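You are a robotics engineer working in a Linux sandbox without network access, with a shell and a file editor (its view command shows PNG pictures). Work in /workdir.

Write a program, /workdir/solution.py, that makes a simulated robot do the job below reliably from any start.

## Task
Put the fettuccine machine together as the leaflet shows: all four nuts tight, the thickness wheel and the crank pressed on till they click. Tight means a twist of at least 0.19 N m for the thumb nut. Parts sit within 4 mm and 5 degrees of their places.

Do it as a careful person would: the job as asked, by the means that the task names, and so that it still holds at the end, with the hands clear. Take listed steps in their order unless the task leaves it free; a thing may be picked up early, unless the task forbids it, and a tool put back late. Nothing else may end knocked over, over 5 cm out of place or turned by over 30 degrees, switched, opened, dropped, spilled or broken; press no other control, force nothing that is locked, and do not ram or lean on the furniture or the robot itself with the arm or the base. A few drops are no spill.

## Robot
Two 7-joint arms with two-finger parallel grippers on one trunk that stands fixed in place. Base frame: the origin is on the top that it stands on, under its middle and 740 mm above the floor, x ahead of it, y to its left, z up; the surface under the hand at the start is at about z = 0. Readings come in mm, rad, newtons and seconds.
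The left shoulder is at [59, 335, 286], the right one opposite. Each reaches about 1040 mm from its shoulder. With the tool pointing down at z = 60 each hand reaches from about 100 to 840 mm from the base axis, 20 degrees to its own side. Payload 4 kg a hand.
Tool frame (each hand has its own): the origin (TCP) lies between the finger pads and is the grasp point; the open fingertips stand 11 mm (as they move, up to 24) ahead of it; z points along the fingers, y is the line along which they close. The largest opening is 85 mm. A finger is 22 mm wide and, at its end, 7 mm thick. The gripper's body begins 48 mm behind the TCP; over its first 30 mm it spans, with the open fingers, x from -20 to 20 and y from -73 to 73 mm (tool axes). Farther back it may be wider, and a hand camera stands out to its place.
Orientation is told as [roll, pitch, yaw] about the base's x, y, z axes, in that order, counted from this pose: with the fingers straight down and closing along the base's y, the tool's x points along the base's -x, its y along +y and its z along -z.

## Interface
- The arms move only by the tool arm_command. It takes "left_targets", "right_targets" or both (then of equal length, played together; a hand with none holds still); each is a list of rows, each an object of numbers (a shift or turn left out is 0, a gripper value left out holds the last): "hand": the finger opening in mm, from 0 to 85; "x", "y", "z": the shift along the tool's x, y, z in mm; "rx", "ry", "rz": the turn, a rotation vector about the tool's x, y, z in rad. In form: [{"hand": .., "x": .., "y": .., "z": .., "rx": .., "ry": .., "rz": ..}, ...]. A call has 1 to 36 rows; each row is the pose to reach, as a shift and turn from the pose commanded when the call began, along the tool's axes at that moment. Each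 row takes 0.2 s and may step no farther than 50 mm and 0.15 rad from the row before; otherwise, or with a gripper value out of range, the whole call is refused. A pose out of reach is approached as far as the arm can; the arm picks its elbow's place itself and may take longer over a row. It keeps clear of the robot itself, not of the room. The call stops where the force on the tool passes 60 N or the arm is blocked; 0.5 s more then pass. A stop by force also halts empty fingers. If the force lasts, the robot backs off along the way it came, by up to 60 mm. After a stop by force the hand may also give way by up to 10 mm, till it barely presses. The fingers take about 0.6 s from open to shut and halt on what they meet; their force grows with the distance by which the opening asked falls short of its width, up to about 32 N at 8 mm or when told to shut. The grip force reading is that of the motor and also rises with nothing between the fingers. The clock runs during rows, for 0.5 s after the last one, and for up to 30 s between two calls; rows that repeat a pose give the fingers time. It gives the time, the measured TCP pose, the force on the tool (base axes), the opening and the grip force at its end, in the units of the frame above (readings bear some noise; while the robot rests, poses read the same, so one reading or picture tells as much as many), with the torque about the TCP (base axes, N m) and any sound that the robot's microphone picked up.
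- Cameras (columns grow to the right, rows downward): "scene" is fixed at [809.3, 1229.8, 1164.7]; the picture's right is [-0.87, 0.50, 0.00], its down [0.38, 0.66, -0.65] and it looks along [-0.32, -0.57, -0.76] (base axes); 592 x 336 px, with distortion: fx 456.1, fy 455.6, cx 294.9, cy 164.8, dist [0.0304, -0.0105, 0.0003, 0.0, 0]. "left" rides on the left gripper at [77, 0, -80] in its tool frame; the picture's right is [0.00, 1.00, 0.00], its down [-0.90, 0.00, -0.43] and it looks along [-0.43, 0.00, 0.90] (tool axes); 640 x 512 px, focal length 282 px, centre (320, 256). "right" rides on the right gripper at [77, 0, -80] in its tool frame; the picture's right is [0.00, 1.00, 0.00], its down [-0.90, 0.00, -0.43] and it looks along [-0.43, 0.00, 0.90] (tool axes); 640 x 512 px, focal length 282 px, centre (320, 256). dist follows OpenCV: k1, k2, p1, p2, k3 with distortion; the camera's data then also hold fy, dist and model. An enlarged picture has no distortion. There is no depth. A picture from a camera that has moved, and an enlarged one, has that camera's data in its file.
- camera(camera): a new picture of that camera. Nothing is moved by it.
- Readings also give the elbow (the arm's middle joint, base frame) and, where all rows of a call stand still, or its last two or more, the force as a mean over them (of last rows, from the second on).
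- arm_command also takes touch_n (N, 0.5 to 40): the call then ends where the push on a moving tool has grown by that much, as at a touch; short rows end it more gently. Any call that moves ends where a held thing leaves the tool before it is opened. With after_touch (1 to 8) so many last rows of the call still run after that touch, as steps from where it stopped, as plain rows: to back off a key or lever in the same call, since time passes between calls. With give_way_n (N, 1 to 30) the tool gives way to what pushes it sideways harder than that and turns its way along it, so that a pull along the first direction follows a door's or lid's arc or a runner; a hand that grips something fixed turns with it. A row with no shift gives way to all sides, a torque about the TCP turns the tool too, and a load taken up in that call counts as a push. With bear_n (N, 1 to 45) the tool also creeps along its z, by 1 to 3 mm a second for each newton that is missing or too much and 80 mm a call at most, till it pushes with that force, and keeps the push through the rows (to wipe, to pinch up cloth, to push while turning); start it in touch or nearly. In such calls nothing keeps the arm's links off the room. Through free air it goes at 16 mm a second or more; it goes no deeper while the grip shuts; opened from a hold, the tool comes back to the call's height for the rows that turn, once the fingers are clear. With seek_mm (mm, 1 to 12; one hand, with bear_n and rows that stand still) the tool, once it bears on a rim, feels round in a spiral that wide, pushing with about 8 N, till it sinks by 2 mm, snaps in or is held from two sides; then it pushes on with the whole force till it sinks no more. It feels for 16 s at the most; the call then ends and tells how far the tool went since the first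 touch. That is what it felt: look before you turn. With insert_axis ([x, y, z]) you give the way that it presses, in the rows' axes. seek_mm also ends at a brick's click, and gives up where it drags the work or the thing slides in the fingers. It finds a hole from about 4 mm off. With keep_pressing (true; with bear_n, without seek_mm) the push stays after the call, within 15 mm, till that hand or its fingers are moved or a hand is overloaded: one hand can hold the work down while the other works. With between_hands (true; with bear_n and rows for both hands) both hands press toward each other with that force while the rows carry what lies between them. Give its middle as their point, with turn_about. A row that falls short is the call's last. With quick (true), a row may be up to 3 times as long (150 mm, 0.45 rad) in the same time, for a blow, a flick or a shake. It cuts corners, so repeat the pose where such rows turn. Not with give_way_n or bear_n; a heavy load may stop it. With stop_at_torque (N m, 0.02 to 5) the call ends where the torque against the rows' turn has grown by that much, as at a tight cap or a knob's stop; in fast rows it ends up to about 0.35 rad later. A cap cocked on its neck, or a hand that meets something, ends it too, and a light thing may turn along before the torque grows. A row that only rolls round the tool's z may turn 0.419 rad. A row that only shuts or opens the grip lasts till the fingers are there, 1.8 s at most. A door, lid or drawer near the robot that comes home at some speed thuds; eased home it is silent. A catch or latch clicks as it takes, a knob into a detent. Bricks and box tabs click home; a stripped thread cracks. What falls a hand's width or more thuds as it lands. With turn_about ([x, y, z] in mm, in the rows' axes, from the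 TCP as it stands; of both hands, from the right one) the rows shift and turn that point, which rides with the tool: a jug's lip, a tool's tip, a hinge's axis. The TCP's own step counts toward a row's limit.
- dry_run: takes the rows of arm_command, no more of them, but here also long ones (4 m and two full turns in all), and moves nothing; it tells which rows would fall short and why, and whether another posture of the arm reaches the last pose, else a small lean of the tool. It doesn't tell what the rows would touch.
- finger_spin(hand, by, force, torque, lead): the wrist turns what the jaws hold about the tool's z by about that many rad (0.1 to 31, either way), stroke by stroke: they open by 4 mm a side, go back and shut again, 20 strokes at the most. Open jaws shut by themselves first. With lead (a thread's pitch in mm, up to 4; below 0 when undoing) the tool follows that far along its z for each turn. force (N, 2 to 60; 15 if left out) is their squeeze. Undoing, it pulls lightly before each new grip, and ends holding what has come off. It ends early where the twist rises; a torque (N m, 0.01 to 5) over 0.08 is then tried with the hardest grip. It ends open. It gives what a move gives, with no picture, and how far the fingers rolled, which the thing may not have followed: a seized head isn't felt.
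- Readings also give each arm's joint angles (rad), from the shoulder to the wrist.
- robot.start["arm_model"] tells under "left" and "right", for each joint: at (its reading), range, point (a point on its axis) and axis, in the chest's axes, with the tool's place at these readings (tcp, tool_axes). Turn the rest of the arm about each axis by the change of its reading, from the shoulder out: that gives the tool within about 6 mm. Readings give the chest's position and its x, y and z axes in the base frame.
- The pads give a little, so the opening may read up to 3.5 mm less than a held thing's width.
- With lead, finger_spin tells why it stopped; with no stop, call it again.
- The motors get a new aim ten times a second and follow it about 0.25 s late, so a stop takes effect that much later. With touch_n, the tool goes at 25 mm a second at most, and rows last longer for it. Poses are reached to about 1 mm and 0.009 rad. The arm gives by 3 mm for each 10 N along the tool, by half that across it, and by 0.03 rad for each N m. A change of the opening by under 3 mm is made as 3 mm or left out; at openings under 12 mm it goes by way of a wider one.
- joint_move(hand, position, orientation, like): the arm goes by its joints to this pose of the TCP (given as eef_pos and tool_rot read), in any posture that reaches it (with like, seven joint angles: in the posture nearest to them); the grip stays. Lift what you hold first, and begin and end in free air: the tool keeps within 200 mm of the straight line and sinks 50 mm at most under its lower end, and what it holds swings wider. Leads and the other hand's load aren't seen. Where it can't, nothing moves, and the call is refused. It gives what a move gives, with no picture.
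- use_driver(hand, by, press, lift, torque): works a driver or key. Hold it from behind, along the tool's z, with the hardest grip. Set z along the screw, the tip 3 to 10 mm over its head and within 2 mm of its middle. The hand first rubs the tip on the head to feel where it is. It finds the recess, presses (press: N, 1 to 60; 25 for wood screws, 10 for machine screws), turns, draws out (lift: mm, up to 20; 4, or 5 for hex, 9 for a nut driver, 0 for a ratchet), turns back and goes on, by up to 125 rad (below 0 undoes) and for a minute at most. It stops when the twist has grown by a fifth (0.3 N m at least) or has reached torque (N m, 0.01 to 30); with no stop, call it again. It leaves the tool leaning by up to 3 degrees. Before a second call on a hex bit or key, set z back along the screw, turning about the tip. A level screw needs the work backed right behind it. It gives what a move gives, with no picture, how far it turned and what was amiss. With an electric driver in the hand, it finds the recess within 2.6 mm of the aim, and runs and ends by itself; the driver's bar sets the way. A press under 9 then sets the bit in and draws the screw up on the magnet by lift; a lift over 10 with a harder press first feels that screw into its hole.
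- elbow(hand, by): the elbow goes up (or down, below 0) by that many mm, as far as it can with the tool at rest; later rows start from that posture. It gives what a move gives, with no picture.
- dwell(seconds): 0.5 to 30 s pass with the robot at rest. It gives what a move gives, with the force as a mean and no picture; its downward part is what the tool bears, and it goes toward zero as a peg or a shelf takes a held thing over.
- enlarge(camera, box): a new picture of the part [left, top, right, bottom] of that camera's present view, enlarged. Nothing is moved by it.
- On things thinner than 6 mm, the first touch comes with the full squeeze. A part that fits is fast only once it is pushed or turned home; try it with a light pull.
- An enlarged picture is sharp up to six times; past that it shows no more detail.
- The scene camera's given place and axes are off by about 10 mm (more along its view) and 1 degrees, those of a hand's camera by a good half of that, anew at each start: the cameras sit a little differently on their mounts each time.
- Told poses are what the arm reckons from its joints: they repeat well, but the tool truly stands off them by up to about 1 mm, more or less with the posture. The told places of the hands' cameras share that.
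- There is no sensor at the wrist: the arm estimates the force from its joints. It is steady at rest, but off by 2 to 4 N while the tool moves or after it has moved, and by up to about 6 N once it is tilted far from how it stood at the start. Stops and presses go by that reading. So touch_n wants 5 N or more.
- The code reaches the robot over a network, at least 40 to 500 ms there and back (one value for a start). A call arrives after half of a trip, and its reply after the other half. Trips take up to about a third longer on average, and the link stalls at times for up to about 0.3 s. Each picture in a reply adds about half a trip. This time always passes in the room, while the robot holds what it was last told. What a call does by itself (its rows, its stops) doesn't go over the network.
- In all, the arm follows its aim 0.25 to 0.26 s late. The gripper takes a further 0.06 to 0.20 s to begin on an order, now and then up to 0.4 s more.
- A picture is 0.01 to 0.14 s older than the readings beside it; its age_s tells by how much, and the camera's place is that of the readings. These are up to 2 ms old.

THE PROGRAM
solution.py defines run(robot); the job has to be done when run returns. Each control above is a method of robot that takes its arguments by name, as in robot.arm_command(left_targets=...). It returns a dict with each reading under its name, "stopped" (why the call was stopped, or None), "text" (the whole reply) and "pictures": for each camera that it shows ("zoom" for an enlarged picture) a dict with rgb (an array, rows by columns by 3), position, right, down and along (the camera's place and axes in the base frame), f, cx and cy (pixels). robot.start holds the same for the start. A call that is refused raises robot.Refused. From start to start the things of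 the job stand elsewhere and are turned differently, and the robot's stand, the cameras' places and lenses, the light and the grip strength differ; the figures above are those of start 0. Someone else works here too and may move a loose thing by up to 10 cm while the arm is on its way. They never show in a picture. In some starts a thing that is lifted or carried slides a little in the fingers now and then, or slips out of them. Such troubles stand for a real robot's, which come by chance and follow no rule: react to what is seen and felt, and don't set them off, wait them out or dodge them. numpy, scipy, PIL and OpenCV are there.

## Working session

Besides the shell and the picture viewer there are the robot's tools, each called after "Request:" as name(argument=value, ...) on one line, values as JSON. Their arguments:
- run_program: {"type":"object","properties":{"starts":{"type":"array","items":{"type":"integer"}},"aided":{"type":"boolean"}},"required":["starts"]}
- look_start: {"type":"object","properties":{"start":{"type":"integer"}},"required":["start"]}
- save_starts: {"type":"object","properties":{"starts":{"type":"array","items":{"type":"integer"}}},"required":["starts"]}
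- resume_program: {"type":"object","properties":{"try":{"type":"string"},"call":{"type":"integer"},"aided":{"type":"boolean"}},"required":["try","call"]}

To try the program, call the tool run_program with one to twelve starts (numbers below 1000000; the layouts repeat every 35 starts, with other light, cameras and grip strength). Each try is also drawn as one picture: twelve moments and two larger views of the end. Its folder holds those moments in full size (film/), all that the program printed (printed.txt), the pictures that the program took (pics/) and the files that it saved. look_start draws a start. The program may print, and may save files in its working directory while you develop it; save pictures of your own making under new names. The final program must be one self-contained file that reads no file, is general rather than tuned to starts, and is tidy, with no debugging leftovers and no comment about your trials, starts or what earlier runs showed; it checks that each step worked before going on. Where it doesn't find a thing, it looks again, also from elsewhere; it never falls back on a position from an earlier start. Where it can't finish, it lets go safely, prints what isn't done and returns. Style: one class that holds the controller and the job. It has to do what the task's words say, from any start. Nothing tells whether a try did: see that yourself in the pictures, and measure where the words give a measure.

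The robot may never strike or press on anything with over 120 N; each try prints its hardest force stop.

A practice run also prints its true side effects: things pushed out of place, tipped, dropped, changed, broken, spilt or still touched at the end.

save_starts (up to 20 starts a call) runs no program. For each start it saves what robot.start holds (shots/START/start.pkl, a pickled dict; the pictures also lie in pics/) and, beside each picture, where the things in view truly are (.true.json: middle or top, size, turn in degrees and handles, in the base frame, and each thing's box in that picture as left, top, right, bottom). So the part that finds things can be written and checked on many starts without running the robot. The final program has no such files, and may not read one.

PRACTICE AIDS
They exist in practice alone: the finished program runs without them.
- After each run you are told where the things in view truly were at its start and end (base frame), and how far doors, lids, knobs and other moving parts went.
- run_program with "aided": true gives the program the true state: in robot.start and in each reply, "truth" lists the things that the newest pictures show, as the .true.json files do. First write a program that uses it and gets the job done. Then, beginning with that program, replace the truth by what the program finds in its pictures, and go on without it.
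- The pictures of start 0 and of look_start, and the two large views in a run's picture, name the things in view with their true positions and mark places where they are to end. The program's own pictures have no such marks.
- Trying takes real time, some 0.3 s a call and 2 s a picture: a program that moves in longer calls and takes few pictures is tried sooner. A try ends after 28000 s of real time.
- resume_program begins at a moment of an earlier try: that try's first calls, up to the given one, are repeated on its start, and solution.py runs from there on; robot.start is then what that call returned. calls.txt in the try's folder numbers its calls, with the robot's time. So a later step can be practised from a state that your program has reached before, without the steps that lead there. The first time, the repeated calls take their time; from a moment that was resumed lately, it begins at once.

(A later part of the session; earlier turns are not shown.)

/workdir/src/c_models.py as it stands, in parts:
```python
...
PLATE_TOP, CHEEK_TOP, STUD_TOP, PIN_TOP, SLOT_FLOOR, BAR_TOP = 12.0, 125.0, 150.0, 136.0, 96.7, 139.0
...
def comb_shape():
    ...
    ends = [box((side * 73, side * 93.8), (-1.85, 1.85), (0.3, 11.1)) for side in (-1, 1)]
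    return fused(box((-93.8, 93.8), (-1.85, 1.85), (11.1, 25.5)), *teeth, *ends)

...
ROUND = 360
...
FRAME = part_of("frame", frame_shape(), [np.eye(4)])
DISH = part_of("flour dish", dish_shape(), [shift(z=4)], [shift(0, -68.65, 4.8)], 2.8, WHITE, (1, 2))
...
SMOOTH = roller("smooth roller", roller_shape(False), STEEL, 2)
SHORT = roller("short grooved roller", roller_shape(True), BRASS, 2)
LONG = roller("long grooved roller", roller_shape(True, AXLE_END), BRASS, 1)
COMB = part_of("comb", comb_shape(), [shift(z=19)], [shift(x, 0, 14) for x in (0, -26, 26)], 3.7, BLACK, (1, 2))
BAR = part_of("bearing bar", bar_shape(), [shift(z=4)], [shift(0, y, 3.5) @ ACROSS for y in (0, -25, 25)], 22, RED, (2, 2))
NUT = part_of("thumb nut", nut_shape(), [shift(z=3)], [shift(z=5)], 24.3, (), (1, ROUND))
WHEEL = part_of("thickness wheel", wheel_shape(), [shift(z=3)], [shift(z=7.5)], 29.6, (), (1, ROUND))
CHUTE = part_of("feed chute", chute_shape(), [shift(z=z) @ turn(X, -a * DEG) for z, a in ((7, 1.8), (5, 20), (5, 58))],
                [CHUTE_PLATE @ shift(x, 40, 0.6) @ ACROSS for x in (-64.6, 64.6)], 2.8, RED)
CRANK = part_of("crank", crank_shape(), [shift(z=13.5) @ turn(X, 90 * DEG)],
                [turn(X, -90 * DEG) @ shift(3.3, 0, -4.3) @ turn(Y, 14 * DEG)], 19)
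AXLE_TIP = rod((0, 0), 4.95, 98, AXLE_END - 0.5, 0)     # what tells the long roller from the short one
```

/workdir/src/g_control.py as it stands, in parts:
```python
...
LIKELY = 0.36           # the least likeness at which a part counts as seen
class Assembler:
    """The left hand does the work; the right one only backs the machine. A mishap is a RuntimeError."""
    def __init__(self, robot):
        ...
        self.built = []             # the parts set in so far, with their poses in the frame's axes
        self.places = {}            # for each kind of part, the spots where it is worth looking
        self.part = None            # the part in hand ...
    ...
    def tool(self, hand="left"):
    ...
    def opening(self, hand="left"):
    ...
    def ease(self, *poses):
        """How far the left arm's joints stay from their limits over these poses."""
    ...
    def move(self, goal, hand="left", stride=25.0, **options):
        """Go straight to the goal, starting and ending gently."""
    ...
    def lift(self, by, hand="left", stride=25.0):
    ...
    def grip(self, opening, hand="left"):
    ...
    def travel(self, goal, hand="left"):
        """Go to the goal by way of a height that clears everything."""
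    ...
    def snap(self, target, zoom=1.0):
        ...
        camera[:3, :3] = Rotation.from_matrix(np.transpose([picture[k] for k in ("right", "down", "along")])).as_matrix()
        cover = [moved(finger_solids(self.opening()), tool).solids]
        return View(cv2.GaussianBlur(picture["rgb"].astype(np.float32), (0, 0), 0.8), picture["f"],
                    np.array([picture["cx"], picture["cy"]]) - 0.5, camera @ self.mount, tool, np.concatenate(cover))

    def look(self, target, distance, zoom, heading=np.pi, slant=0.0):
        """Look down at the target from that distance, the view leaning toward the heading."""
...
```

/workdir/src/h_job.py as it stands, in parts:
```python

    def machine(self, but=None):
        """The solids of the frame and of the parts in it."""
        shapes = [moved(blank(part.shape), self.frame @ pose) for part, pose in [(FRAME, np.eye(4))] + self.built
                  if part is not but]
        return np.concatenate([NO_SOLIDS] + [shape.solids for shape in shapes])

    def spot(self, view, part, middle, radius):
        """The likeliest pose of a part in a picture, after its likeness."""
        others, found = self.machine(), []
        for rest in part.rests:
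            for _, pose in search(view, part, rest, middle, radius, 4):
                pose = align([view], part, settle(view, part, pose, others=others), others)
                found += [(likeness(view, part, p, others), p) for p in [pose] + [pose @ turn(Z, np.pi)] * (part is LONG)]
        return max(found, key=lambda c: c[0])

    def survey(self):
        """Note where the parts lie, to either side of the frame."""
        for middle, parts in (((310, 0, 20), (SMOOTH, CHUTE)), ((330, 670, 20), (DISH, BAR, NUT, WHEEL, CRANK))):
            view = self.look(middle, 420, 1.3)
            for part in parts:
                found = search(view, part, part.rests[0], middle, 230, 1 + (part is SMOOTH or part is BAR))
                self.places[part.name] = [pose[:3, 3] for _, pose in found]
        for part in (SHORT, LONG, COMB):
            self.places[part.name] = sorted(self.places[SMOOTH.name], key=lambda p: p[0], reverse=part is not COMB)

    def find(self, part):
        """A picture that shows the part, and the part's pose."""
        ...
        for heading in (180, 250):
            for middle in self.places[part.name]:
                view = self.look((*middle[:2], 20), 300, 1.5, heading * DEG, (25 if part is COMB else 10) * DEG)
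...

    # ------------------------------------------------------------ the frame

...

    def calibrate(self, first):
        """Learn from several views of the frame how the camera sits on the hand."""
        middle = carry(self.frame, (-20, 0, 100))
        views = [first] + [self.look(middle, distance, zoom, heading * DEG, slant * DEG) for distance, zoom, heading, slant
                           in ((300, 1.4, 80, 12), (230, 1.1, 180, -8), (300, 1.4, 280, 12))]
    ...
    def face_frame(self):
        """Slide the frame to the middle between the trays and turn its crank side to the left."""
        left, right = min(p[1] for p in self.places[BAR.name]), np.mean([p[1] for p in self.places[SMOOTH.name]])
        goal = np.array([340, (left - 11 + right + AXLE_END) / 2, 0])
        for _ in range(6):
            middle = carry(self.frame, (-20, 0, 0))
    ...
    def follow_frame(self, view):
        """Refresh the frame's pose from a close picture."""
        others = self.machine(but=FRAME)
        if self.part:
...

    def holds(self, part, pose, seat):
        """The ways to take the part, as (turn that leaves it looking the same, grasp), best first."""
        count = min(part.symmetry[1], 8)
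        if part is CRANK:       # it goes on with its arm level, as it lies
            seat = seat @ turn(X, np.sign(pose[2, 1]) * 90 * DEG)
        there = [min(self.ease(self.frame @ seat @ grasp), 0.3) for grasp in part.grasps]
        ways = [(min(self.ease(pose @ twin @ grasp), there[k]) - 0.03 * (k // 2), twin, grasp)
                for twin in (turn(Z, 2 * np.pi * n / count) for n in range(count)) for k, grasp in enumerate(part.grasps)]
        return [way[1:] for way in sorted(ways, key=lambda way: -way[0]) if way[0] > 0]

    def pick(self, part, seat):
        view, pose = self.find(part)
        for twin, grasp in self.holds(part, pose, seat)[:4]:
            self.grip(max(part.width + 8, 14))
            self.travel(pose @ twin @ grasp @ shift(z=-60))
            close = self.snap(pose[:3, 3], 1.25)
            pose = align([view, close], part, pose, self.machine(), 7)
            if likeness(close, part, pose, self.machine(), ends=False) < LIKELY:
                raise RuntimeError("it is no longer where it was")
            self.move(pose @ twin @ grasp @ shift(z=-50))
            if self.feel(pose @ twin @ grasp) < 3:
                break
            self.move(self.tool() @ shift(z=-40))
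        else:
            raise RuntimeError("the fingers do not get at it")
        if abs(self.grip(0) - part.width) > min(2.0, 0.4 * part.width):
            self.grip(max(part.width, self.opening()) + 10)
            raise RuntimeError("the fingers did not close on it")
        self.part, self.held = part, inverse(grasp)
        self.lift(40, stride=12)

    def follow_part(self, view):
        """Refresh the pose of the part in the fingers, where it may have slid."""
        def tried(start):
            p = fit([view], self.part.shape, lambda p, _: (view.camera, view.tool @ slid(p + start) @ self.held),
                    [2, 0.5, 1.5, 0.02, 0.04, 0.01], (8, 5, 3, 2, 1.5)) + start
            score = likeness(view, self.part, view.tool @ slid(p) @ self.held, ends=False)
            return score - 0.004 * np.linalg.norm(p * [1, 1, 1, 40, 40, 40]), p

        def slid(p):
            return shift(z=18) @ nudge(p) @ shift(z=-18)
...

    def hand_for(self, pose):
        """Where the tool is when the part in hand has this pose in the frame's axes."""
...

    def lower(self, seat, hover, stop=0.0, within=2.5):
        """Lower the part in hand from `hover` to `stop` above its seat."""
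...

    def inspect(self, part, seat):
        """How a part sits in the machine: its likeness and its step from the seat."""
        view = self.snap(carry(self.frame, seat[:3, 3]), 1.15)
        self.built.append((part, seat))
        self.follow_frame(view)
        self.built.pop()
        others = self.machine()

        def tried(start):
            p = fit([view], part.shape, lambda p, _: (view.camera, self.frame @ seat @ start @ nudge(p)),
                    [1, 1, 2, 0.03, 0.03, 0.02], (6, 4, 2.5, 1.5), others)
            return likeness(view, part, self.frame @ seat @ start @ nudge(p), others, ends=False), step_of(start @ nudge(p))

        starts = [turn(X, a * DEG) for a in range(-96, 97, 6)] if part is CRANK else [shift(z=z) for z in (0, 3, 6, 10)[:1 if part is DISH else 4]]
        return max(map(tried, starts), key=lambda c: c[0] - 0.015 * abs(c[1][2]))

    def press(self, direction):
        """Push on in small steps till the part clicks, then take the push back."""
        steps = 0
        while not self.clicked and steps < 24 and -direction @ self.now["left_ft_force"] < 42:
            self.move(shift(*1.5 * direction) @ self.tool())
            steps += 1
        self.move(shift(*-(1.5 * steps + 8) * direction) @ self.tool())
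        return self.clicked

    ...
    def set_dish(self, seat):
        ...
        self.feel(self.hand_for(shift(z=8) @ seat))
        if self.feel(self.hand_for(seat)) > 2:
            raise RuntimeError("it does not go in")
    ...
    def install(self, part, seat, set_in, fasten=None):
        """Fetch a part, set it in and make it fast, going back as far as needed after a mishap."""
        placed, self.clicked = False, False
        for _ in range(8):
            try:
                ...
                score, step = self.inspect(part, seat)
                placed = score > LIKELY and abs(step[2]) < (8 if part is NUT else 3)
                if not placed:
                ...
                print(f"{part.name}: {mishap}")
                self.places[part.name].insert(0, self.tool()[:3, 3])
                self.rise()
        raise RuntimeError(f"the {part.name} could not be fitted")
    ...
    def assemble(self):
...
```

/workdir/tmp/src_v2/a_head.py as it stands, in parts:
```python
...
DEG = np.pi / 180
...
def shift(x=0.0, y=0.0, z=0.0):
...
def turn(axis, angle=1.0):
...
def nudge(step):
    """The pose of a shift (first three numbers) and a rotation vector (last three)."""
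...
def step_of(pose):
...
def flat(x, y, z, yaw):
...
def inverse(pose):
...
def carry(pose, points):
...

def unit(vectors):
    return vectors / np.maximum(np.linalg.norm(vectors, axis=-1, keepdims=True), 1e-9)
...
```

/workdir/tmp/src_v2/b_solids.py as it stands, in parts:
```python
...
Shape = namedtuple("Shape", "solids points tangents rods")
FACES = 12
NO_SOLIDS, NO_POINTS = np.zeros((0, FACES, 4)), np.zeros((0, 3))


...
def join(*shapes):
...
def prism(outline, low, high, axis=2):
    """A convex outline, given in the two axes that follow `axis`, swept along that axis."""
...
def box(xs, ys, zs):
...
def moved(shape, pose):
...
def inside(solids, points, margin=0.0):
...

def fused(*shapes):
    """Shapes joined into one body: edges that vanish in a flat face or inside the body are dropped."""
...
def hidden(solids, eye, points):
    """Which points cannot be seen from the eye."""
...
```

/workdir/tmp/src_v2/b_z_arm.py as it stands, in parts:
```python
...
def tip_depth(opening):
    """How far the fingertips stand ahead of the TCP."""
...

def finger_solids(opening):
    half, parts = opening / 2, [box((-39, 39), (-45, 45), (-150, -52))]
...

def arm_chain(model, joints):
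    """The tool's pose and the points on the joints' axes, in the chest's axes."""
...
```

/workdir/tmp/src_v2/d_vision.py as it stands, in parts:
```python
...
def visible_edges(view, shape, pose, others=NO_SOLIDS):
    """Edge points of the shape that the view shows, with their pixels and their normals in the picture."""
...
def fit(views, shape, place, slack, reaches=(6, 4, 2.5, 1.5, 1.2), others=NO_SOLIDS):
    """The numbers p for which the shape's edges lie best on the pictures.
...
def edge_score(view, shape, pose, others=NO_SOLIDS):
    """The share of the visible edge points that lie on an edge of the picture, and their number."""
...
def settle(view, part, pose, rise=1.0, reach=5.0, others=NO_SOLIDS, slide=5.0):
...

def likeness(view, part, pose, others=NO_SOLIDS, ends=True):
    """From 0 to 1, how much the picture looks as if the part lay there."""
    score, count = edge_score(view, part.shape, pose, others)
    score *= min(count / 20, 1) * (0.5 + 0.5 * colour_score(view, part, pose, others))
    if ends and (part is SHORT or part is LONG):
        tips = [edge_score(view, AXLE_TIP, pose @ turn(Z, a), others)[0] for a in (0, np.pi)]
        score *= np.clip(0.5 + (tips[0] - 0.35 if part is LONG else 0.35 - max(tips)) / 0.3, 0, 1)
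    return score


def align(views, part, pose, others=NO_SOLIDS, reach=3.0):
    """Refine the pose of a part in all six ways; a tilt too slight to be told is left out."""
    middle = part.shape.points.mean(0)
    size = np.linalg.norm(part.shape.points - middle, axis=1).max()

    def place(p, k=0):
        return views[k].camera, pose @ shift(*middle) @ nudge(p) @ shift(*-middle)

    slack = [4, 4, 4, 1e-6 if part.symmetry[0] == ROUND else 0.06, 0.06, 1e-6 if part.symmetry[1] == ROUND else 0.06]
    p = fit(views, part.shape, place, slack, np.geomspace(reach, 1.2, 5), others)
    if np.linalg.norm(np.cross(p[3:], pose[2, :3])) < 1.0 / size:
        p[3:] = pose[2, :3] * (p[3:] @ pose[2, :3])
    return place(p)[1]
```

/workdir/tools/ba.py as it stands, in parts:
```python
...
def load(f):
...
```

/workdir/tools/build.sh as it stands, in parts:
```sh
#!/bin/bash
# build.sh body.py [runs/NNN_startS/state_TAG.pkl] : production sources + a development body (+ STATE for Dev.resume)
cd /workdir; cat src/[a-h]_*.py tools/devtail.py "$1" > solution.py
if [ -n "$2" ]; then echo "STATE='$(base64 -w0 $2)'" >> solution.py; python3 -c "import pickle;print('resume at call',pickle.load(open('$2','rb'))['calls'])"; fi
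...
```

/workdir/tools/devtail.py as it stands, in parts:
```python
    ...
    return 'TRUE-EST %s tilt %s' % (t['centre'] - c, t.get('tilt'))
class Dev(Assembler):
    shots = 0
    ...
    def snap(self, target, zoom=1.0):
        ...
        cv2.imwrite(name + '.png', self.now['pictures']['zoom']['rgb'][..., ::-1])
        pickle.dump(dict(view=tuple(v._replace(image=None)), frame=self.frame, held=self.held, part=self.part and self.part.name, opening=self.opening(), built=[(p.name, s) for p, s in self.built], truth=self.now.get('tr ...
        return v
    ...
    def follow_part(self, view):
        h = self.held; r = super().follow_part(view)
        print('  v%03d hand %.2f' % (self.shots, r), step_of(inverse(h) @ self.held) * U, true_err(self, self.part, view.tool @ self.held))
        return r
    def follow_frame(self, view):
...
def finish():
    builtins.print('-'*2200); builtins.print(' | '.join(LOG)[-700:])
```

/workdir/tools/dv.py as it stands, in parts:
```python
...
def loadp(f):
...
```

View /workdir/tmp/m.png

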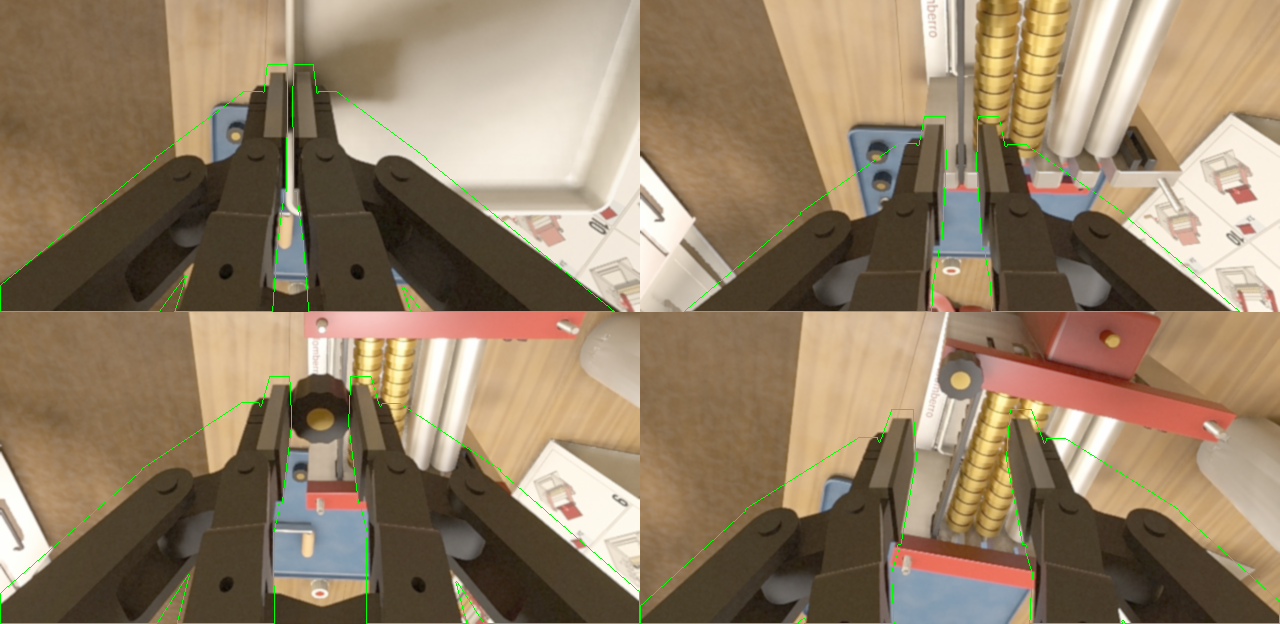

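```bash
cd /workdir
cat > tmp/t.py <<'E'
exec(open('/workdir/tools/dv.py').read())
ims=[]
for f in ('runs/024_start0/v040','runs/025_start2/v039','runs/025_start3/v038','runs/025_start1/v042'):
    v,d=loadp(f); im=(255*(v.image[...,::-1].clip(0,255)/255)**0.55).astype('u1')
    ims.append(cv2.resize(im[:,270:370],None,fx=1.8,fy=1.8,interpolation=cv2.INTER_CUBIC))
grid(ims,4)
E
python3 tmp/t.py; ls runs/025_start3 | grep png | sed -n 36,42p
```

```text
v035_pick.png
v036_aim.png
v037_aim.png
v038_aim.png
v039_aim.png
v040_aim.png
v041_aim.png
```

View /workdir/tmp/m.png

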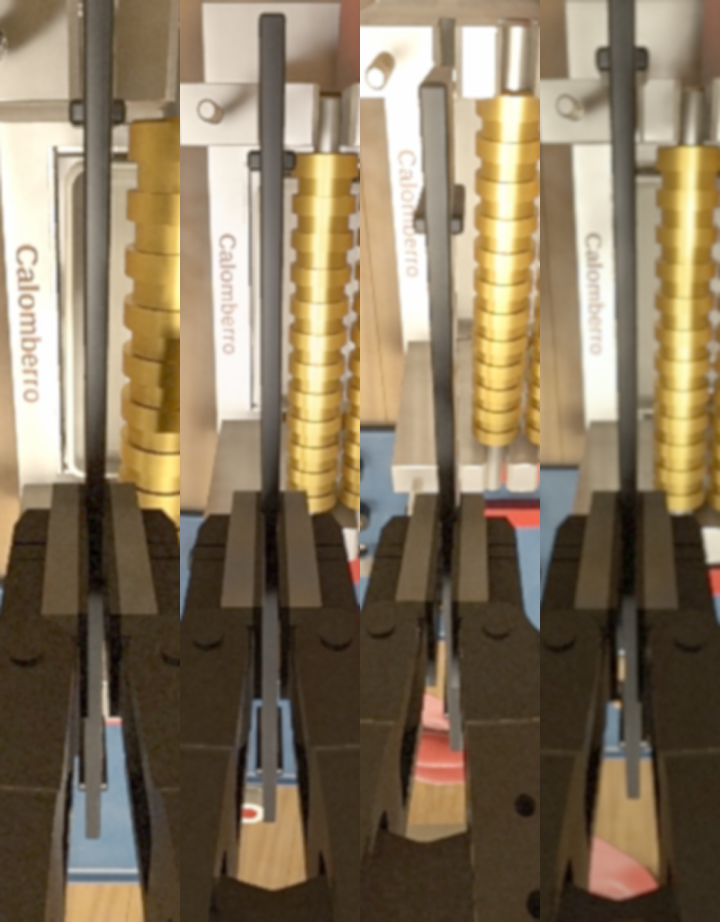

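```bash
cd /workdir && cp -r src tmp/src_v3 && python3 - <<'E'
def sub(p,a,b):
    s=open(p).read(); assert s.count(a)==1,(p,a,s.count(a)); open(p,'w').write(s.replace(a,b))
def cut(p,a,b,new):
    s=open(p).read(); i=s.index(a); j=s.index(b,i) if b else len(s); open(p,'w').write(s[:i]+new+s[j:])
sub('src/c_models.py','''    return fused(box((-93.8, 93.8), (-1.85, 1.85), (11.1, 25.5)), *teeth, *ends)''','''    ribs = [box((side * 73, side * 76), (-3.75, 3.75), (0.3, 23.7)) for side in (-1, 1)]
    return fused(box((-93.8, 93.8), (-1.85, 1.85), (11.1, 25.5)), *teeth, *ends, *ribs)''')
cut('src/b_z_arm.py','def finger_solids','def arm_chain','''def finger_shape(opening):
    """The pads and links of both fingers, and the gripper's body."""
    half, tip, parts = opening / 2, tip_depth(opening), [box((-38, 38), (-38, 38), (-150, -70))]
    for outline, wide in (([(-0.3, 0.5), (7.5, 0.5), (7.5, -38), (-0.3, -38)], 11.5),
                          ([(7, -14), (13, -40), (1, -40)], 13),
                          ([(1, -40), (14, -42), (33, -49), (30, -59), (2, -52)], 14),
                          ([(2, -43), (13, -42), (19 - half, -80 - tip), (6 - half, -80 - tip)], 20),
                          ([(20, -50), (33, -48), (66 - half, -80 - tip), (50 - half, -80 - tip)], 14)):
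        parts += [prism([(side * (half + y), tip + z) for y, z in outline], -wide, wide, 0) for side in (-1, 1)]
    return join(*parts)


WRIST = join(box((65, 100), (-14, 14), (-110, -74)), box((-55, 0), (-25, 25), (-130, -90)),
             box((-45, 78), (-49, 49), (-190, -135)))


''')
sub('src/b_solids.py','''def fused(*shapes):''','''def clash(a, b, depth=1.0):
    """Whether two shapes reach into each other by more than that."""
    return inside(a.solids, b.points, -depth).any() or inside(b.solids, a.points, -depth).any()


def fused(*shapes):''')
sub('src/g_control.py','''        cover = [moved(finger_solids(self.opening()), tool).solids]
''','')
sub('src/g_control.py','''camera @ self.mount, tool, np.concatenate(cover))''','''camera @ self.mount, tool,
                    moved(finger_shape(self.opening()), tool).solids)''')
cut('src/d_vision.py','def likeness',None,'''def likeness(view, part, pose, others=NO_SOLIDS, ends=True):
    """From 0 to 1, how much the picture looks as if the part lay there."""
    score, count = edge_score(view, part.shape, pose, others)
    score *= min(count / 20, 1) * (0.5 + 0.5 * colour_score(view, part, pose, others))
    if ends and (part is SHORT or part is LONG):
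        tips = [edge_score(view, AXLE_TIP, pose @ turn(Z, a), others)[0] for a in (0, np.pi)]
        score *= np.clip(0.5 + (tips[0] - 0.35 if part is LONG else 0.35 - max(tips)) / 0.3, 0, 1)
    return score


def share_seen(view, part, pose, others):
    """How much of the part's near side is neither hidden nor outside the picture."""
    eye = carry(inverse(pose), view.camera[:3, 3])
    facing = ~hidden(part.shape.solids, eye, outline(part.shape, eye)[0])
    return len(visible_edges(view, part.shape, pose, others)[0]) / facing.sum()


def levelled(part, pose):
    """The pose with the lean taken out by which it differs from the nearest way in which the part rests."""
    if part.symmetry[0] == ROUND:
        up = unit(pose[2, :3] * [0, 1, 1])
    else:
        up = max((rest[2, :3] for rest in part.rests), key=lambda up: up @ pose[2, :3])
    middle = part.shape.points.mean(0)
    return pose @ shift(*middle) @ turn(np.cross(up, pose[2, :3])) @ shift(*-middle)


def align(views, part, pose, others=NO_SOLIDS, reach=3.0):
    """Refine the pose of a loose part; it counts as leaning only where that fits clearly better."""
    middle = part.shape.points.mean(0)
    free = np.array([part.symmetry[0] != ROUND, 1, part.symmetry[1] != ROUND])

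    def refined(start, lean):
        def place(p, k=0):
            spin = free * (start[:3, :3].T @ p[3:])
            return views[k].camera, shift(*p[:3]) @ start @ shift(*middle) @ turn(spin) @ shift(*-middle)

        best = place(fit(views, part.shape, place, [4, 4, 4, lean, lean, 0.06], np.geomspace(reach, 1.2, 5), others))[1]
        return np.mean([likeness(view, part, best, others, ends=False) for view in views]) - 0.6 * lean, best

    return max(refined(levelled(part, pose), 1e-6), refined(pose, 0.1), key=first)[1]


def slipped(part, pose):
    """The pose, and those for which a row of teeth or ribs, or a turn end for end, could be taken."""
    poses = [pose @ shift(x=x) for x in (0, -13, 13)[:3 if any(part is p for p in (COMB, SHORT, LONG)) else 1]]
    return poses + [pose @ turn(Z, np.pi) for pose in poses if part is LONG]
''')
sub('src/a_head.py','''def unit(vectors):''','''def first(items):
    return items[0]


def unit(vectors):''')
p='src/h_job.py'
cut(p,'    def machine(','    def survey','''    def machine(self, but=None):
        """The shape of the frame with the parts in it."""
        return join(NOTHING, *(moved(part.shape, self.frame @ pose) for part, pose in [(FRAME, np.eye(4))] + self.built
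                               if part is not but))

    def spot(self, view, part, middle, radius):
        """The likeliest pose of a loose part in a picture, after its likeness."""
        machine, found = self.machine(), [(0, shift(*middle))]
        heights = (0, 90, 115, 135) if np.linalg.norm((middle - self.frame[:3, 3])[:2]) < 160 else (0,)

        def rated(pose):
            body = moved(part.shape, pose)
            borne = body.points[:, 2].min() < 30 or clash(moved(body, shift(z=-9)), machine, 0)
            if clash(body, machine, 3) or not borne:
                return 0, pose
            return likeness(view, part, pose, machine.solids) * min(1, share_seen(view, part, pose, machine.solids) / 0.5), pose

        for rest in (shift(z=height) @ rest for height in heights for rest in part.rests):
            for _, pose in search(view, part, rest, middle, radius, 4):
                pose = align([view], part, settle(view, part, pose, 3, others=machine.solids), machine.solids)
                found += map(rated, slipped(part, pose))
        return max(found, key=first)

''')
sub('src/b_solids.py','''NO_SOLIDS, NO_POINTS = np.zeros((0, FACES, 4)), np.zeros((0, 3))''','''NO_SOLIDS, NO_POINTS = np.zeros((0, FACES, 4)), np.zeros((0, 3))
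NOTHING = Shape(NO_SOLIDS, NO_POINTS, NO_POINTS, [])''')
sub(p,'''        for part in (SHORT, LONG, COMB):
            self.places[part.name] = sorted(self.places[SMOOTH.name], key=lambda p: p[0], reverse=part is not COMB)
''','''        for part in (SHORT, LONG):
            self.places[part.name] = sorted(self.places[SMOOTH.name], key=lambda p: -p[0])
        self.places[COMB.name] = [self.places[CHUTE.name][0] + [30, 0, 0], *self.places[SMOOTH.name]]
''')
sub(p,'''others = self.machine(but=FRAME)''','''others = self.machine(but=FRAME).solids''')
cut(p,'    def holds(','    def hand_for','''    def holds(self, part, pose, seat):
        """The ways to take the part, as (turn that leaves it looking the same, grasp), best first."""
        count = min(part.symmetry[1], 8)
        if part is CRANK:       # it goes on with its arm level, as it lies
            seat = seat @ turn(X, np.sign(pose[2, 1]) * 90 * DEG)
        there = [min(self.ease(self.frame @ seat @ grasp), 0.3) for grasp in part.grasps]
        ways = [(min(self.ease(pose @ twin @ grasp), there[k]) - 0.03 * (k // 2), twin, grasp)
                for twin in (turn(Z, 2 * np.pi * n / count) for n in range(count)) for k, grasp in enumerate(part.grasps)]
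        hand, machine = join(finger_shape(max(part.width + 8, 14)), WRIST), self.machine()
        return [(twin, grasp) for ease, twin, grasp in sorted(ways, key=first, reverse=True) if ease > 0
                and not any(clash(moved(hand, pose @ twin @ grasp @ shift(z=-z)), machine) for z in (0, 20, 40, 60))]

    def pick(self, part, seat):
        view, pose = self.find(part)
        others = self.machine().solids
        for twin, grasp in self.holds(part, pose, seat)[:4]:
            self.grip(max(part.width + 8, 14))
            self.travel(pose @ twin @ grasp @ shift(z=-60))
            close = self.snap(pose[:3, 3], 1.25)
            pose = align([view, close], part, pose, others, 7)
            if likeness(close, part, pose, others, ends=False) < LIKELY:
                raise RuntimeError("it is no longer where it was")
            self.move(pose @ twin @ grasp @ shift(z=-50))
            if self.feel(pose @ twin @ grasp) < 3:
                break
            self.move(self.tool() @ shift(z=-40))
        else:
            raise RuntimeError("the fingers do not get at it")
        if abs(self.grip(0) - part.width) > min(2.0, 0.4 * part.width):
            self.grip(max(part.width, self.opening()) + 10)
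            raise RuntimeError("the fingers did not close on it")
        self.part, self.held = part, inverse(grasp)
        self.lift(40, stride=12)

    def follow_part(self, view):
        """Refresh the pose of the part in the fingers; it counts as having slid only where that fits clearly better."""
        def slid(p):
            return shift(z=18) @ nudge(p) @ shift(z=-18) @ self.held

        def tried(start, slack):
            p = start + fit([view], self.part.shape, lambda p, _: (view.camera, view.tool @ slid(p + start)),
                            slack, (8, 5, 3, 2, 1.5))
            return likeness(view, self.part, view.tool @ slid(p), ends=False), p

        still, p = tried(np.zeros(6), [0.15, 0.5, 0.3, 0.02, 0.002, 0.01])
        starts = [np.array([x, 0, z, 0, a, 0]) for x, z in ((0, 0), (-6, 0), (6, 0), (0, 5)) for a in (0, -0.13, 0.13)]
        fits = (tried(start, [2, 0.5, 1.5, 0.02, 0.04, 0.01]) for start in starts)
        score, p = max([(still, p)] + [(s - 0.05 - 0.008 * np.linalg.norm(q * [1, 1, 1, 40, 60, 40]), q) for s, q in fits], key=first)
        self.held = slid(p)
        return score

''')
cut(p,'    def inspect(','    def press(','''    def inspect(self, part, seat):
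        """How a part sits in the machine: its likeness and its step from the seat."""
        self.grip(max(self.opening(), 60))
        middle = carry(self.frame @ seat, part.shape.points.mean(0))
        heading, slant = (270, 35) if part is CRANK else (180, 22)
        view = self.look(middle, 260, 1.5, heading * DEG, slant * DEG)
        self.built.append((part, seat))
        self.follow_frame(view)
        self.built.pop()
        others = self.machine().solids

        def tried(start):
            p = fit([view], part.shape, lambda p, _: (view.camera, self.frame @ seat @ start @ nudge(p)),
                    [1.5, 1.5, 0.5 if part is DISH else 2, 0.03, 0.03, 0.02], (5, 3, 2, 1.5), others)
            return likeness(view, part, self.frame @ seat @ start @ nudge(p), others, ends=False), step_of(start @ nudge(p))

        starts = [shift(z=z) for z in (0, 3, 6, 10)]
        if part is DISH:
            starts = [shift(x, y) for x in (0, -3, 3) for y in (0, -3, 3)]
        if part is CRANK:
            starts = [turn(X, a * DEG) @ turn(Y, sag * DEG) for a in range(-96, 97, 6) for sag in (0, 9)]
        return max(map(tried, starts), key=lambda c: c[0] - 0.015 * np.linalg.norm(c[1][:3]))

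''')
sub(p,'''        if self.feel(self.hand_for(seat)) > 2:''','''        if self.feel(self.hand_for(shift(z=1) @ seat)) > 3:''')
sub(p,'''    def lower(self, seat, hover, stop=0.0, within=2.5):''','''    def lower(self, seat, hover, stop=0.0, within=3.0):''')
sub(p,'''                self.places[part.name].insert(0, self.tool()[:3, 3])
''','''                self.lost = self.tool()[:3, 3]
''')
sub(p,'''        placed, self.clicked = False, False
''','''        placed, self.clicked, self.lost = False, False, None
''')
sub(p,'''            for middle in self.places[part.name]:''','''            for middle in [self.lost] * (self.lost is not None) + self.places[part.name]:''')
sub(p,'''        placed = score > LIKELY and abs(step[2]) < (8 if part is NUT else 3)''','''        placed = score > LIKELY and abs(step[2]) < (8 if part is NUT else 3)''')
s=open(p).read().replace('key=lambda c: c[0])','key=first)').replace('def calibrate(self, first)','def calibrate(self, view)').replace('views = [first] +','views = [view] +'); open(p,'w').write(s)
p='tools/devtail.py'
sub(p,'''true_err(self, self.part, view.tool @ self.held))
''','''true_err(self, self.part, view.tool @ self.held), 'NOM', true_tool(self, self.part, view.tool, self.held0))
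''')
sub(p,'''class Dev(Assembler):''','''def true_tool(A, part, tool, held):
    ts = true_of(A, part.name.split()[-1] if 'roller' not in part.name else part.name)
    c = carry(tool @ held, (part.shape.points.min(0) + part.shape.points.max(0)) / 2)
    if not ts: return ''
    t = min(ts, key=lambda t: np.linalg.norm(c - t['centre']))
    return tool[:3, :3].T @ (t['centre'] - c)
class Dev(Assembler):
    def pick(self, *a):
        super().pick(*a); self.held0 = self.held''')
sub(p,"part=self.part and self.part.name, opening","held0=getattr(self,'held0',None), part=self.part and self.part.name, opening")
sub(p,"builtins.print('-'*2200)","builtins.print(' '*2200+'.')")
E
cat > tmp/t.py <<'E'
exec(open('/workdir/tools/dv.py').read())
import time
src=open('src/g_control.py').read()+open('src/h_job.py').read(); exec(src)
P={p.name:p for p in list(globals().values()) if isinstance(p,Part)}
def A_of(v,d):
    A=Assembler.__new__(Assembler); A.frame=d['frame']; A.built=[(P[n],s) for n,s in d['built']]; A.part=P.get(d['part']); A.held=d['held']; return A
U=np.array([1,1,1,1/DEG,1/DEG,1/DEG]); np.set_printoptions(precision=1)
def L(f):
    v,d=loadp(f); return v._replace(cover=moved(finger_shape(d['opening']),v.tool).solids),d
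if __name__=='__main__':
  for f in ('024_start0/v011','025_start2/v010','025_start4/v013','025_start2/v039','025_start1/v016','025_start1/v018','025_start1/v042','025_start1/v049','025_start3/v036'):
    v,d=L('runs/'+f); A=A_of(v,d); t=time.time(); s=A.follow_part(v); print(f,d['part'],'%.2f'%s,step_of(inverse(d['held'])@A.held)*U,'%.1fs'%(time.time()-t))
  for f,p in (('025_start1/v039',COMB),('025_start1/v040',COMB),('025_start1/v047',BAR),('025_start1/v054',BAR),('025_start1/v055',BAR),('025_start2/v097',CRANK)):
    v,d=L('runs/'+f); A=A_of(v,d); t=time.time(); s,q=A.spot(v,p,np.array(d['target']),130); print(f,p.name,'%.2f'%s,q[:3,3],q[2,:3].round(3).tolist(),'%.1fs'%(time.time()-t))
E
cp tmp/t.py tools/off.py; python3 tmp/t.py
```

```text
024_start0/v011 flour dish 0.60 [ 0.8 -0.2 -1.2 -0.7  0.1  0.2] 0.4s
025_start2/v010 flour dish 0.64 [-0.1 -0.3 -0.3 -0.3 -0.   0.1] 0.4s
025_start4/v013 flour dish 0.65 [ 0.1 -0.6  0.2  0.1 -0.  -0. ] 0.4s
025_start2/v039 comb 0.80 [-0.  -0.3  0.  -0.9  0.   0.1] 0.6s
025_start1/v016 smooth roller 0.50 [ 0.7 -0.2 -0.5  0.   0.4  0.2] 0.4s
025_start1/v018 smooth roller 0.38 [-2.8 -0.3  1.   0.  10.5  0. ] 0.4s
025_start1/v042 comb 0.65 [-0.   0.9 -0.  -0.2  0.   0. ] 0.6s
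025_start1/v049 bearing bar 0.58 [-0.   0.3 -1.  -0.3  0.1  0.1] 0.4s
025_start3/v036 comb 0.74 [-0.  -0.   0.  -1.4 -0.  -0.3] 0.6s
025_start1/v039 comb 0.33 [326.8 156.1  20.4] [0.008, 0.114, 0.993] 2.1s
025_start1/v040 comb 0.20 [363.1  79.4  19.2] [-0.0, 0.0, 1.0] 1.8s
025_start1/v047 bearing bar 0.85 [307.7 646.3   3.2] [0.125, 0.018, 0.992] 1.0s
025_start1/v054 bearing bar 0.35 [336.3 305.1 136.3] [-0.0, -0.0, 1.0] 4.8s
025_start1/v055 bearing bar 0.32 [332.4 306.7 136.7] [-0.0, -0.0, 1.0] 5.6s
025_start2/v097 crank 0.25 [353.4 458.8 147.8] [-0.0, 1.0, 0.0] 7.4s
```

```bash
cd /workdir && cat > tmp/t.py <<'E'
__name__='x'; exec(open('/workdir/tools/off.py').read())
ims=[]
v,d=L('runs/025_start1/v040'); p=align([v],COMB,flat(271,16,19,84*DEG)); print(likeness(v,COMB,p),d['target'],p[:3,3],[(round(float(s),2),q[:2,3]) for s,q in search(v,COMB,COMB.rests[0],d['target'],130,6)]); ims.append(hits(v,COMB.shape,p,size=480,pad=40))
v,d=L('runs/025_start1/v047'); p=settle(v,BAR,flat(307,645,4,90*DEG),3); print(likeness(v,BAR,p),p[:3,3]); ims.append(hits(v,BAR.shape,p,size=480))
v,d=L('runs/025_start1/v016'); A=A_of(v,d); A.follow_part(v); ims.append(hits(v,SMOOTH.shape,v.tool@A.held,size=480))
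grid(ims,3)
print([t for t in pickle.load(open('runs/025_start1/v047_find.pkl','rb'))['truth'] if 'bar' in t['name']])
print(pickle.load(open('runs/025_start1/state_05.pkl','rb'))['places'])
E
python3 tmp/t.py
```

```text
0.4681279784997234 (np.float64(406.0), np.float64(0.0), 20) [269.7  15.2  18.4] [(0.45, array([364.,  80.])), (0.42, array([352.,  80.])), (0.4, array([320.,  82.])), (0.4, array([280.,  86.])), (0.39, array([392.,  74.])), (0.37, array([492.,  14.]))]
0.6963565633418862 [307.6 644.4   4.3]
[{'name': 'bearing bar', 'centre': [307.0, 545.0, 11.0], 'size': [22.0, 184.0, 14.0], 'yaw': 90.0, 'tilt': 0, 'foot_top_z': [4.0, 18.0]}, {'name': 'bearing bar', 'centre': [307.0, 644.0, 11.0], 'size': [22.0, 184.0, 14.0], 'yaw': 92.0, 'tilt': 0, 'foot_top_z': [4.0, 18.0]}]
{'smooth roller': [array([297.8, 392.1, 137.6]), array([406. ,   0. ,  23.5]), array([300. , 200. ,  23.5])], 'feed chute': [array([238.,  16.,   7.])], 'flour dish': [array([290., 724.,   4.])], 'bearing bar': [array([308., 546.,   4.]), array([308., 600.,   4.])], 'thumb nut': [array([432., 546.,   3.])], 'thickness wheel': [array([276., 846.,   3.])], 'crank': [array([482. , 648. ,  13.5])], 'short grooved roller': [array([406. ,   0. ,  23.5]), array([300. , 200. ,  23.5])], 'long grooved roller': [array([406. ,   0. ,  23.5]), array([300. , 200. ,  23.5])], 'comb': [array([300. , 200. ,  23.5]), array([406. ,   0. ,  23.5])]}
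```

View /workdir/tmp/m.png

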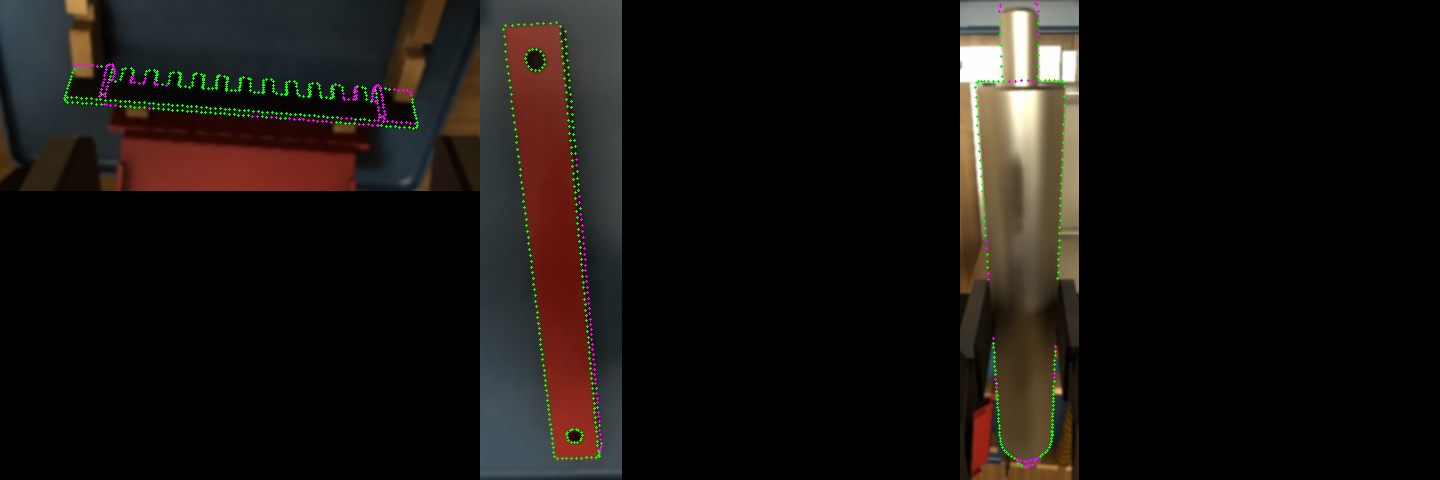

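```bash
cd /workdir && cat > tools/ed.py <<'E'
def sub(p,a,b):
    p='/workdir/'+p; s=open(p).read(); assert s.count(a)==1,(p,a,s.count(a)); open(p,'w').write(s.replace(a,b))
def cut(p,a,b,new):
    p='/workdir/'+p; s=open(p).read(); i=s.index(a); j=s.index(b,i) if b else len(s); open(p,'w').write(s[:i]+new+s[j:])
H='src/h_job.py'; G='src/g_control.py'; V='src/d_vision.py'; M='src/c_models.py'; D='tools/devtail.py'
E
python3 - <<'E'
exec(open('/workdir/tools/ed.py').read())
cut(V,'def likeness','def levelled','''def likeness(view, part, pose, others=NO_SOLIDS, expected=20):
    """From 0 to 1, how much the picture looks as if the part lay there, with so many edge points in sight."""
    score, count = edge_score(view, part.shape, pose, others)
    return score * min(count / max(expected, 20), 1) * (0.5 + 0.5 * colour_score(view, part, pose, others))


def recognition(view, part, pose, others):
    """The likeness, less where half of the part is out of sight or a grooved roller has the other one's axle."""
    eye = carry(inverse(pose), view.camera[:3, 3])
    score = likeness(view, part, pose, others, (~hidden(part.shape.solids, eye, outline(part.shape, eye)[0])).sum() / 2)
    if part is SHORT or part is LONG:
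        tips = [edge_score(view, AXLE_TIP, pose @ turn(Z, a), others)[0] for a in (0, np.pi)]
        score *= np.clip(0.5 + (tips[0] - 0.35 if part is LONG else 0.35 - max(tips)) / 0.3, 0, 1)
    return score


''')
cut(V,'        best = place(fit(views','def slipped','''        return place(fit(views, part.shape, place, [4, 4, 4, lean, lean, 0.06], np.geomspace(reach, 1.2, 5), others))[1]

    level, leaning = refined(levelled(part, pose), 1e-6), refined(pose, 0.1)
    gains = [likeness(view, part, leaning, others, edge_score(view, part.shape, level, others)[1])
             - likeness(view, part, level, others) for view in views]
    return leaning if sum(gains) > 0.09 else level


''')
cut(H,'    def spot(','    # ------------------------------------------------------------ the frame','''    def near_machine(self, point):
        return np.linalg.norm((point - self.frame[:3, 3])[:2]) < 190

    def spot(self, view, part, middle):
        """The likeliest pose of a loose part near a point on the table or on the machine, after its likeness."""
        machine, found = self.machine(), [(0, shift(*middle))]
        heights = (90, 115, 135) if middle[2] > 60 else (0, 11) if self.near_machine(middle) else (0,)

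        def rated(pose):
            body = moved(part.shape, pose)
            borne = body.points[:, 2].min() < 30 or clash(moved(body, shift(z=-9)), machine, 0)
            return borne * (not clash(body, machine, 3)) * recognition(view, part, pose, machine.solids), pose

        for rest in (shift(z=height) @ rest for height in heights for rest in part.rests):
            for _, pose in search(view, part, rest, middle, 130, 4):
                pose = align([view], part, settle(view, part, pose, 3, others=machine.solids), machine.solids)
                found += map(rated, slipped(part, pose))
        return max(found, key=first)

    def survey(self):
        """Note about where the parts lie, to either side of the frame."""
        for middle, parts in (((310, 0, 20), (SMOOTH, CHUTE)), ((330, 670, 20), (DISH, BAR, NUT, WHEEL, CRANK))):
            view = self.look(middle, 420, 1.3)
            for part in parts:
                self.places[part.name] = search(view, part, part.rests[0], middle, 230, 1)[0][1][:3, 3]
        self.places[SHORT.name] = self.places[LONG.name] = self.places[SMOOTH.name]
        self.places[COMB.name] = self.places[CHUTE.name] + [30, 0, 0]

    def find(self, part):
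        """A picture that shows the part, and its pose. The search begins where it was lost or last seen."""
        spots = [self.places[part.name]]
        on_machine = carry(self.frame, (-10, 0, 120))
        if self.lost is not None:
            spots = [on_machine] * int(self.near_machine(self.lost)) + [self.lost * [1, 1, 0]] + spots
        table = [np.array([x, y, 0]) for x in (220, 420) for y in range(-100, 901, 200)]
        spots += sorted(table + [on_machine], key=lambda spot: np.linalg.norm(spot - spots[0]))
        self.grip(max(self.opening(), 60))
        for heading in (180, 250):
            for middle in spots:
                for _ in range(2):
                    view = self.look(middle + [0, 0, 15], 300, 1.5, heading * DEG, (25 if part is COMB else 10) * DEG)
                    score, pose = self.spot(view, part, middle)
                    if score > LIKELY and np.linalg.norm((pose[:3, 3] - middle)[:2]) < 100:
                        return view, pose
                    if score < 0.8 * LIKELY:
                        break
                    middle = np.r_[pose[:2, 3], middle[2]]
        raise RuntimeError("it is not to be seen")

''')
cut(H,'        left, right = min(p[1]','        for _ in range(6):','''        goal = np.array([340, (self.places[BAR.name][1] + self.places[CHUTE.name][1]) / 2 + 38, 0])
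''')
sub(H,'likeness(close, part, pose, others, ends=False)','likeness(close, part, pose, others)')
sub(H,'others, ends=False), step_of','others), step_of')
cut(H,'        def tried(start, slack):','    def hand_for','''        def tried(start, slack):
            p = start + fit([view], self.part.shape, lambda p, _: (view.camera, view.tool @ slid(p + start)),
                            slack, (8, 5, 3, 2, 1.5))
            return likeness(view, self.part, view.tool @ slid(p), expected=count), p

        count = edge_score(view, self.part.shape, view.tool @ self.held)[1]
        fits = [tried(np.zeros(6), [0.1, 0.5, 0.2, 0.02, 0.002, 0.01])]
        for x, z in ((0, 0), (-6, 0), (6, 0), (0, 5)):
            for angle in (0, -0.13, 0.13):
                score, p = tried(np.array([x, 0, z, 0, angle, 0]), [2, 0.5, 1.5, 0.02, 0.04, 0.01])
                size = np.linalg.norm(p * [1, 0, 0.5, 0, 50, 0])
                fits += [(score - 0.05 - 0.006 * size, p)] * int(size > 1.5)
        score, p = max(fits, key=first)
        self.held = slid(p)
        return score

''')
sub(G,"self.places = {}            # for each kind of part, the spots where it is worth looking","self.places = {}            # for each kind of part, about where it lies\n        self.lost = None            # where the hand was at the last mishap with the part at hand")
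sub(D,", ends=False)",")")
E
sed -i 's/np.array(d\[.target.\]),130)/np.array(d["target"]))/' tools/off.py; python3 tools/off.py; python3 - <<'E'
import pickle
for n in (1,2,3,4): print({k:v[0].round().tolist() for k,v in pickle.load(open(f'/workdir/runs/025_start{n}/state_00.pkl','rb'))['places'].items() if k in('feed chute','bearing bar','smooth roller')})
E
```

```text
024_start0/v011 flour dish 0.59 [ 0.7 -0.3 -6.9 -0.4 -7.1  0.2] 0.4s
025_start2/v010 flour dish 0.64 [-0.3 -0.1 -3.7  0.4 -0.8  0. ] 0.4s
025_start4/v013 flour dish 0.64 [ 0.1 -0.6  0.2  0.2 -0.  -0. ] 0.4s
025_start2/v039 comb 0.80 [-0.  -0.3  0.  -0.9  0.   0.1] 0.7s
025_start1/v016 smooth roller 0.48 [-0.  -0.2 -0.  -0.   0.   0.2] 0.5s
025_start1/v018 smooth roller 0.42 [-2.8 -0.3  1.   0.  10.5  0. ] 0.6s
025_start1/v042 comb 0.65 [-0.   0.9 -0.  -0.2  0.   0. ] 0.8s
025_start1/v049 bearing bar 0.53 [ 0.  -0.3 -3.6  2.2  0.   0.2] 0.5s
025_start3/v036 comb 0.72 [ 0.  -0.   0.  -1.4 -0.  -0.3] 0.8s
025_start1/v039 comb 0.25 [356.8 155.3  18.4] [-0.0, 0.0, 1.0] 2.6s
025_start1/v040 comb 0.20 [363.1  79.4  19.2] [-0.0, 0.0, 1.0] 2.7s
025_start1/v047 bearing bar 0.85 [307.7 646.3   3.2] [0.125, 0.018, 0.992] 1.1s
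025_start1/v054 bearing bar 0.00 [339.7 307.4  20. ] [0.0, 0.0, 1.0] 1.9s
025_start1/v055 bearing bar 0.00 [316.  307.5  20. ] [0.0, 0.0, 1.0] 2.4s
025_start2/v097 crank 0.48 [426.1 387.4  23.3] [-0.0, 1.0, -0.0] 3.2s
{'smooth roller': [406.0, 0.0, 24.0], 'feed chute': [238.0, 16.0, 7.0], 'bearing bar': [308.0, 546.0, 4.0]}
{'smooth roller': [414.0, 10.0, 24.0], 'feed chute': [248.0, 4.0, 7.0], 'bearing bar': [308.0, 544.0, 4.0]}
{'smooth roller': [430.0, 12.0, 24.0], 'feed chute': [262.0, 12.0, 7.0], 'bearing bar': [306.0, 544.0, 4.0]}
{'smooth roller': [386.0, -48.0, 24.0], 'feed chute': [222.0, -20.0, 7.0], 'bearing bar': [256.0, 550.0, 4.0]}
```

```bash
cd /workdir && python3 - <<'E'
exec(open('/workdir/tools/ed.py').read())
cut(V,'    gains = [likeness','def slipped','''    counts = [edge_score(view, part.shape, level, others)[1] for view in views]
    scores = [np.mean([likeness(view, part, p, others, count) for view, count in zip(views, counts)]) for p in (level, leaning)]
    return leaning if scores[1] > 1.3 * scores[0] else level


''')
sub(H,"fits += [(score - 0.05 - 0.006 * size, p)]","fits += [(0.7 * score - 0.003 * size, p)]")
sub(H,"""goal = np.array([340, (self.places[BAR.name][1] + self.places[CHUTE.name][1]) / 2 + 38, 0])""","""goal = np.array([340, (self.places[BAR.name][1] + self.places[CHUTE.name][1]) / 2 + 35, 0])""")
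E
python3 tools/off.py | head -12; cat > tmp/stat.py <<'E'
class Stop(Exception): pass
class Dev2(Dev):
    finds=0; looks=0
    def find(self,part):
        self.finds+=1; self.looks=0
        if self.finds>3: raise Stop('fourth find')
        return super().find(part)
    def spot(self,*a):
        self.looks+=1
        if self.looks>7: raise Stop('not found in 7 looks')
        return super().spot(*a)
    def install(self,*a):
        self.finds=0; super().install(*a)
def run(robot):
    A=Dev2(robot)
    try: A.assemble(); print('ALL DONE')
    except (RuntimeError,Stop) as e: print('FAILED',e)
    finish()
E
tools/build.sh tmp/stat.py
```

```text
024_start0/v011 flour dish 0.45 [ 0.7 -0.3 -6.9 -0.4 -7.1  0.2] 0.5s
025_start2/v010 flour dish 0.64 [-0.1 -0.3 -0.3 -0.3 -0.   0.1] 0.5s
025_start4/v013 flour dish 0.64 [ 0.1 -0.6  0.2  0.2 -0.  -0. ] 0.5s
025_start2/v039 comb 0.80 [-0.  -0.3  0.  -0.9  0.   0.1] 0.6s
025_start1/v016 smooth roller 0.48 [-0.  -0.2 -0.  -0.   0.   0.2] 0.5s
025_start1/v018 smooth roller 0.34 [-2.8 -0.3  1.   0.  10.5  0. ] 0.5s
025_start1/v042 comb 0.65 [-0.   0.9 -0.  -0.2  0.   0. ] 0.6s
025_start1/v049 bearing bar 0.50 [-0.  -0.  -0.1 -0.   0.   0.1] 0.4s
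025_start3/v036 comb 0.72 [ 0.  -0.   0.  -1.4 -0.  -0.3] 0.6s
025_start1/v039 comb 0.25 [356.8 155.3  18.4] [-0.0, 0.0, 1.0] 2.2s
025_start1/v040 comb 0.20 [363.1  79.4  19.2] [-0.0, 0.0, 1.0] 2.3s
025_start1/v047 bearing bar 0.78 [307.3 545.4   3.8] [0.0, 0.0, 1.0] 1.5s
```

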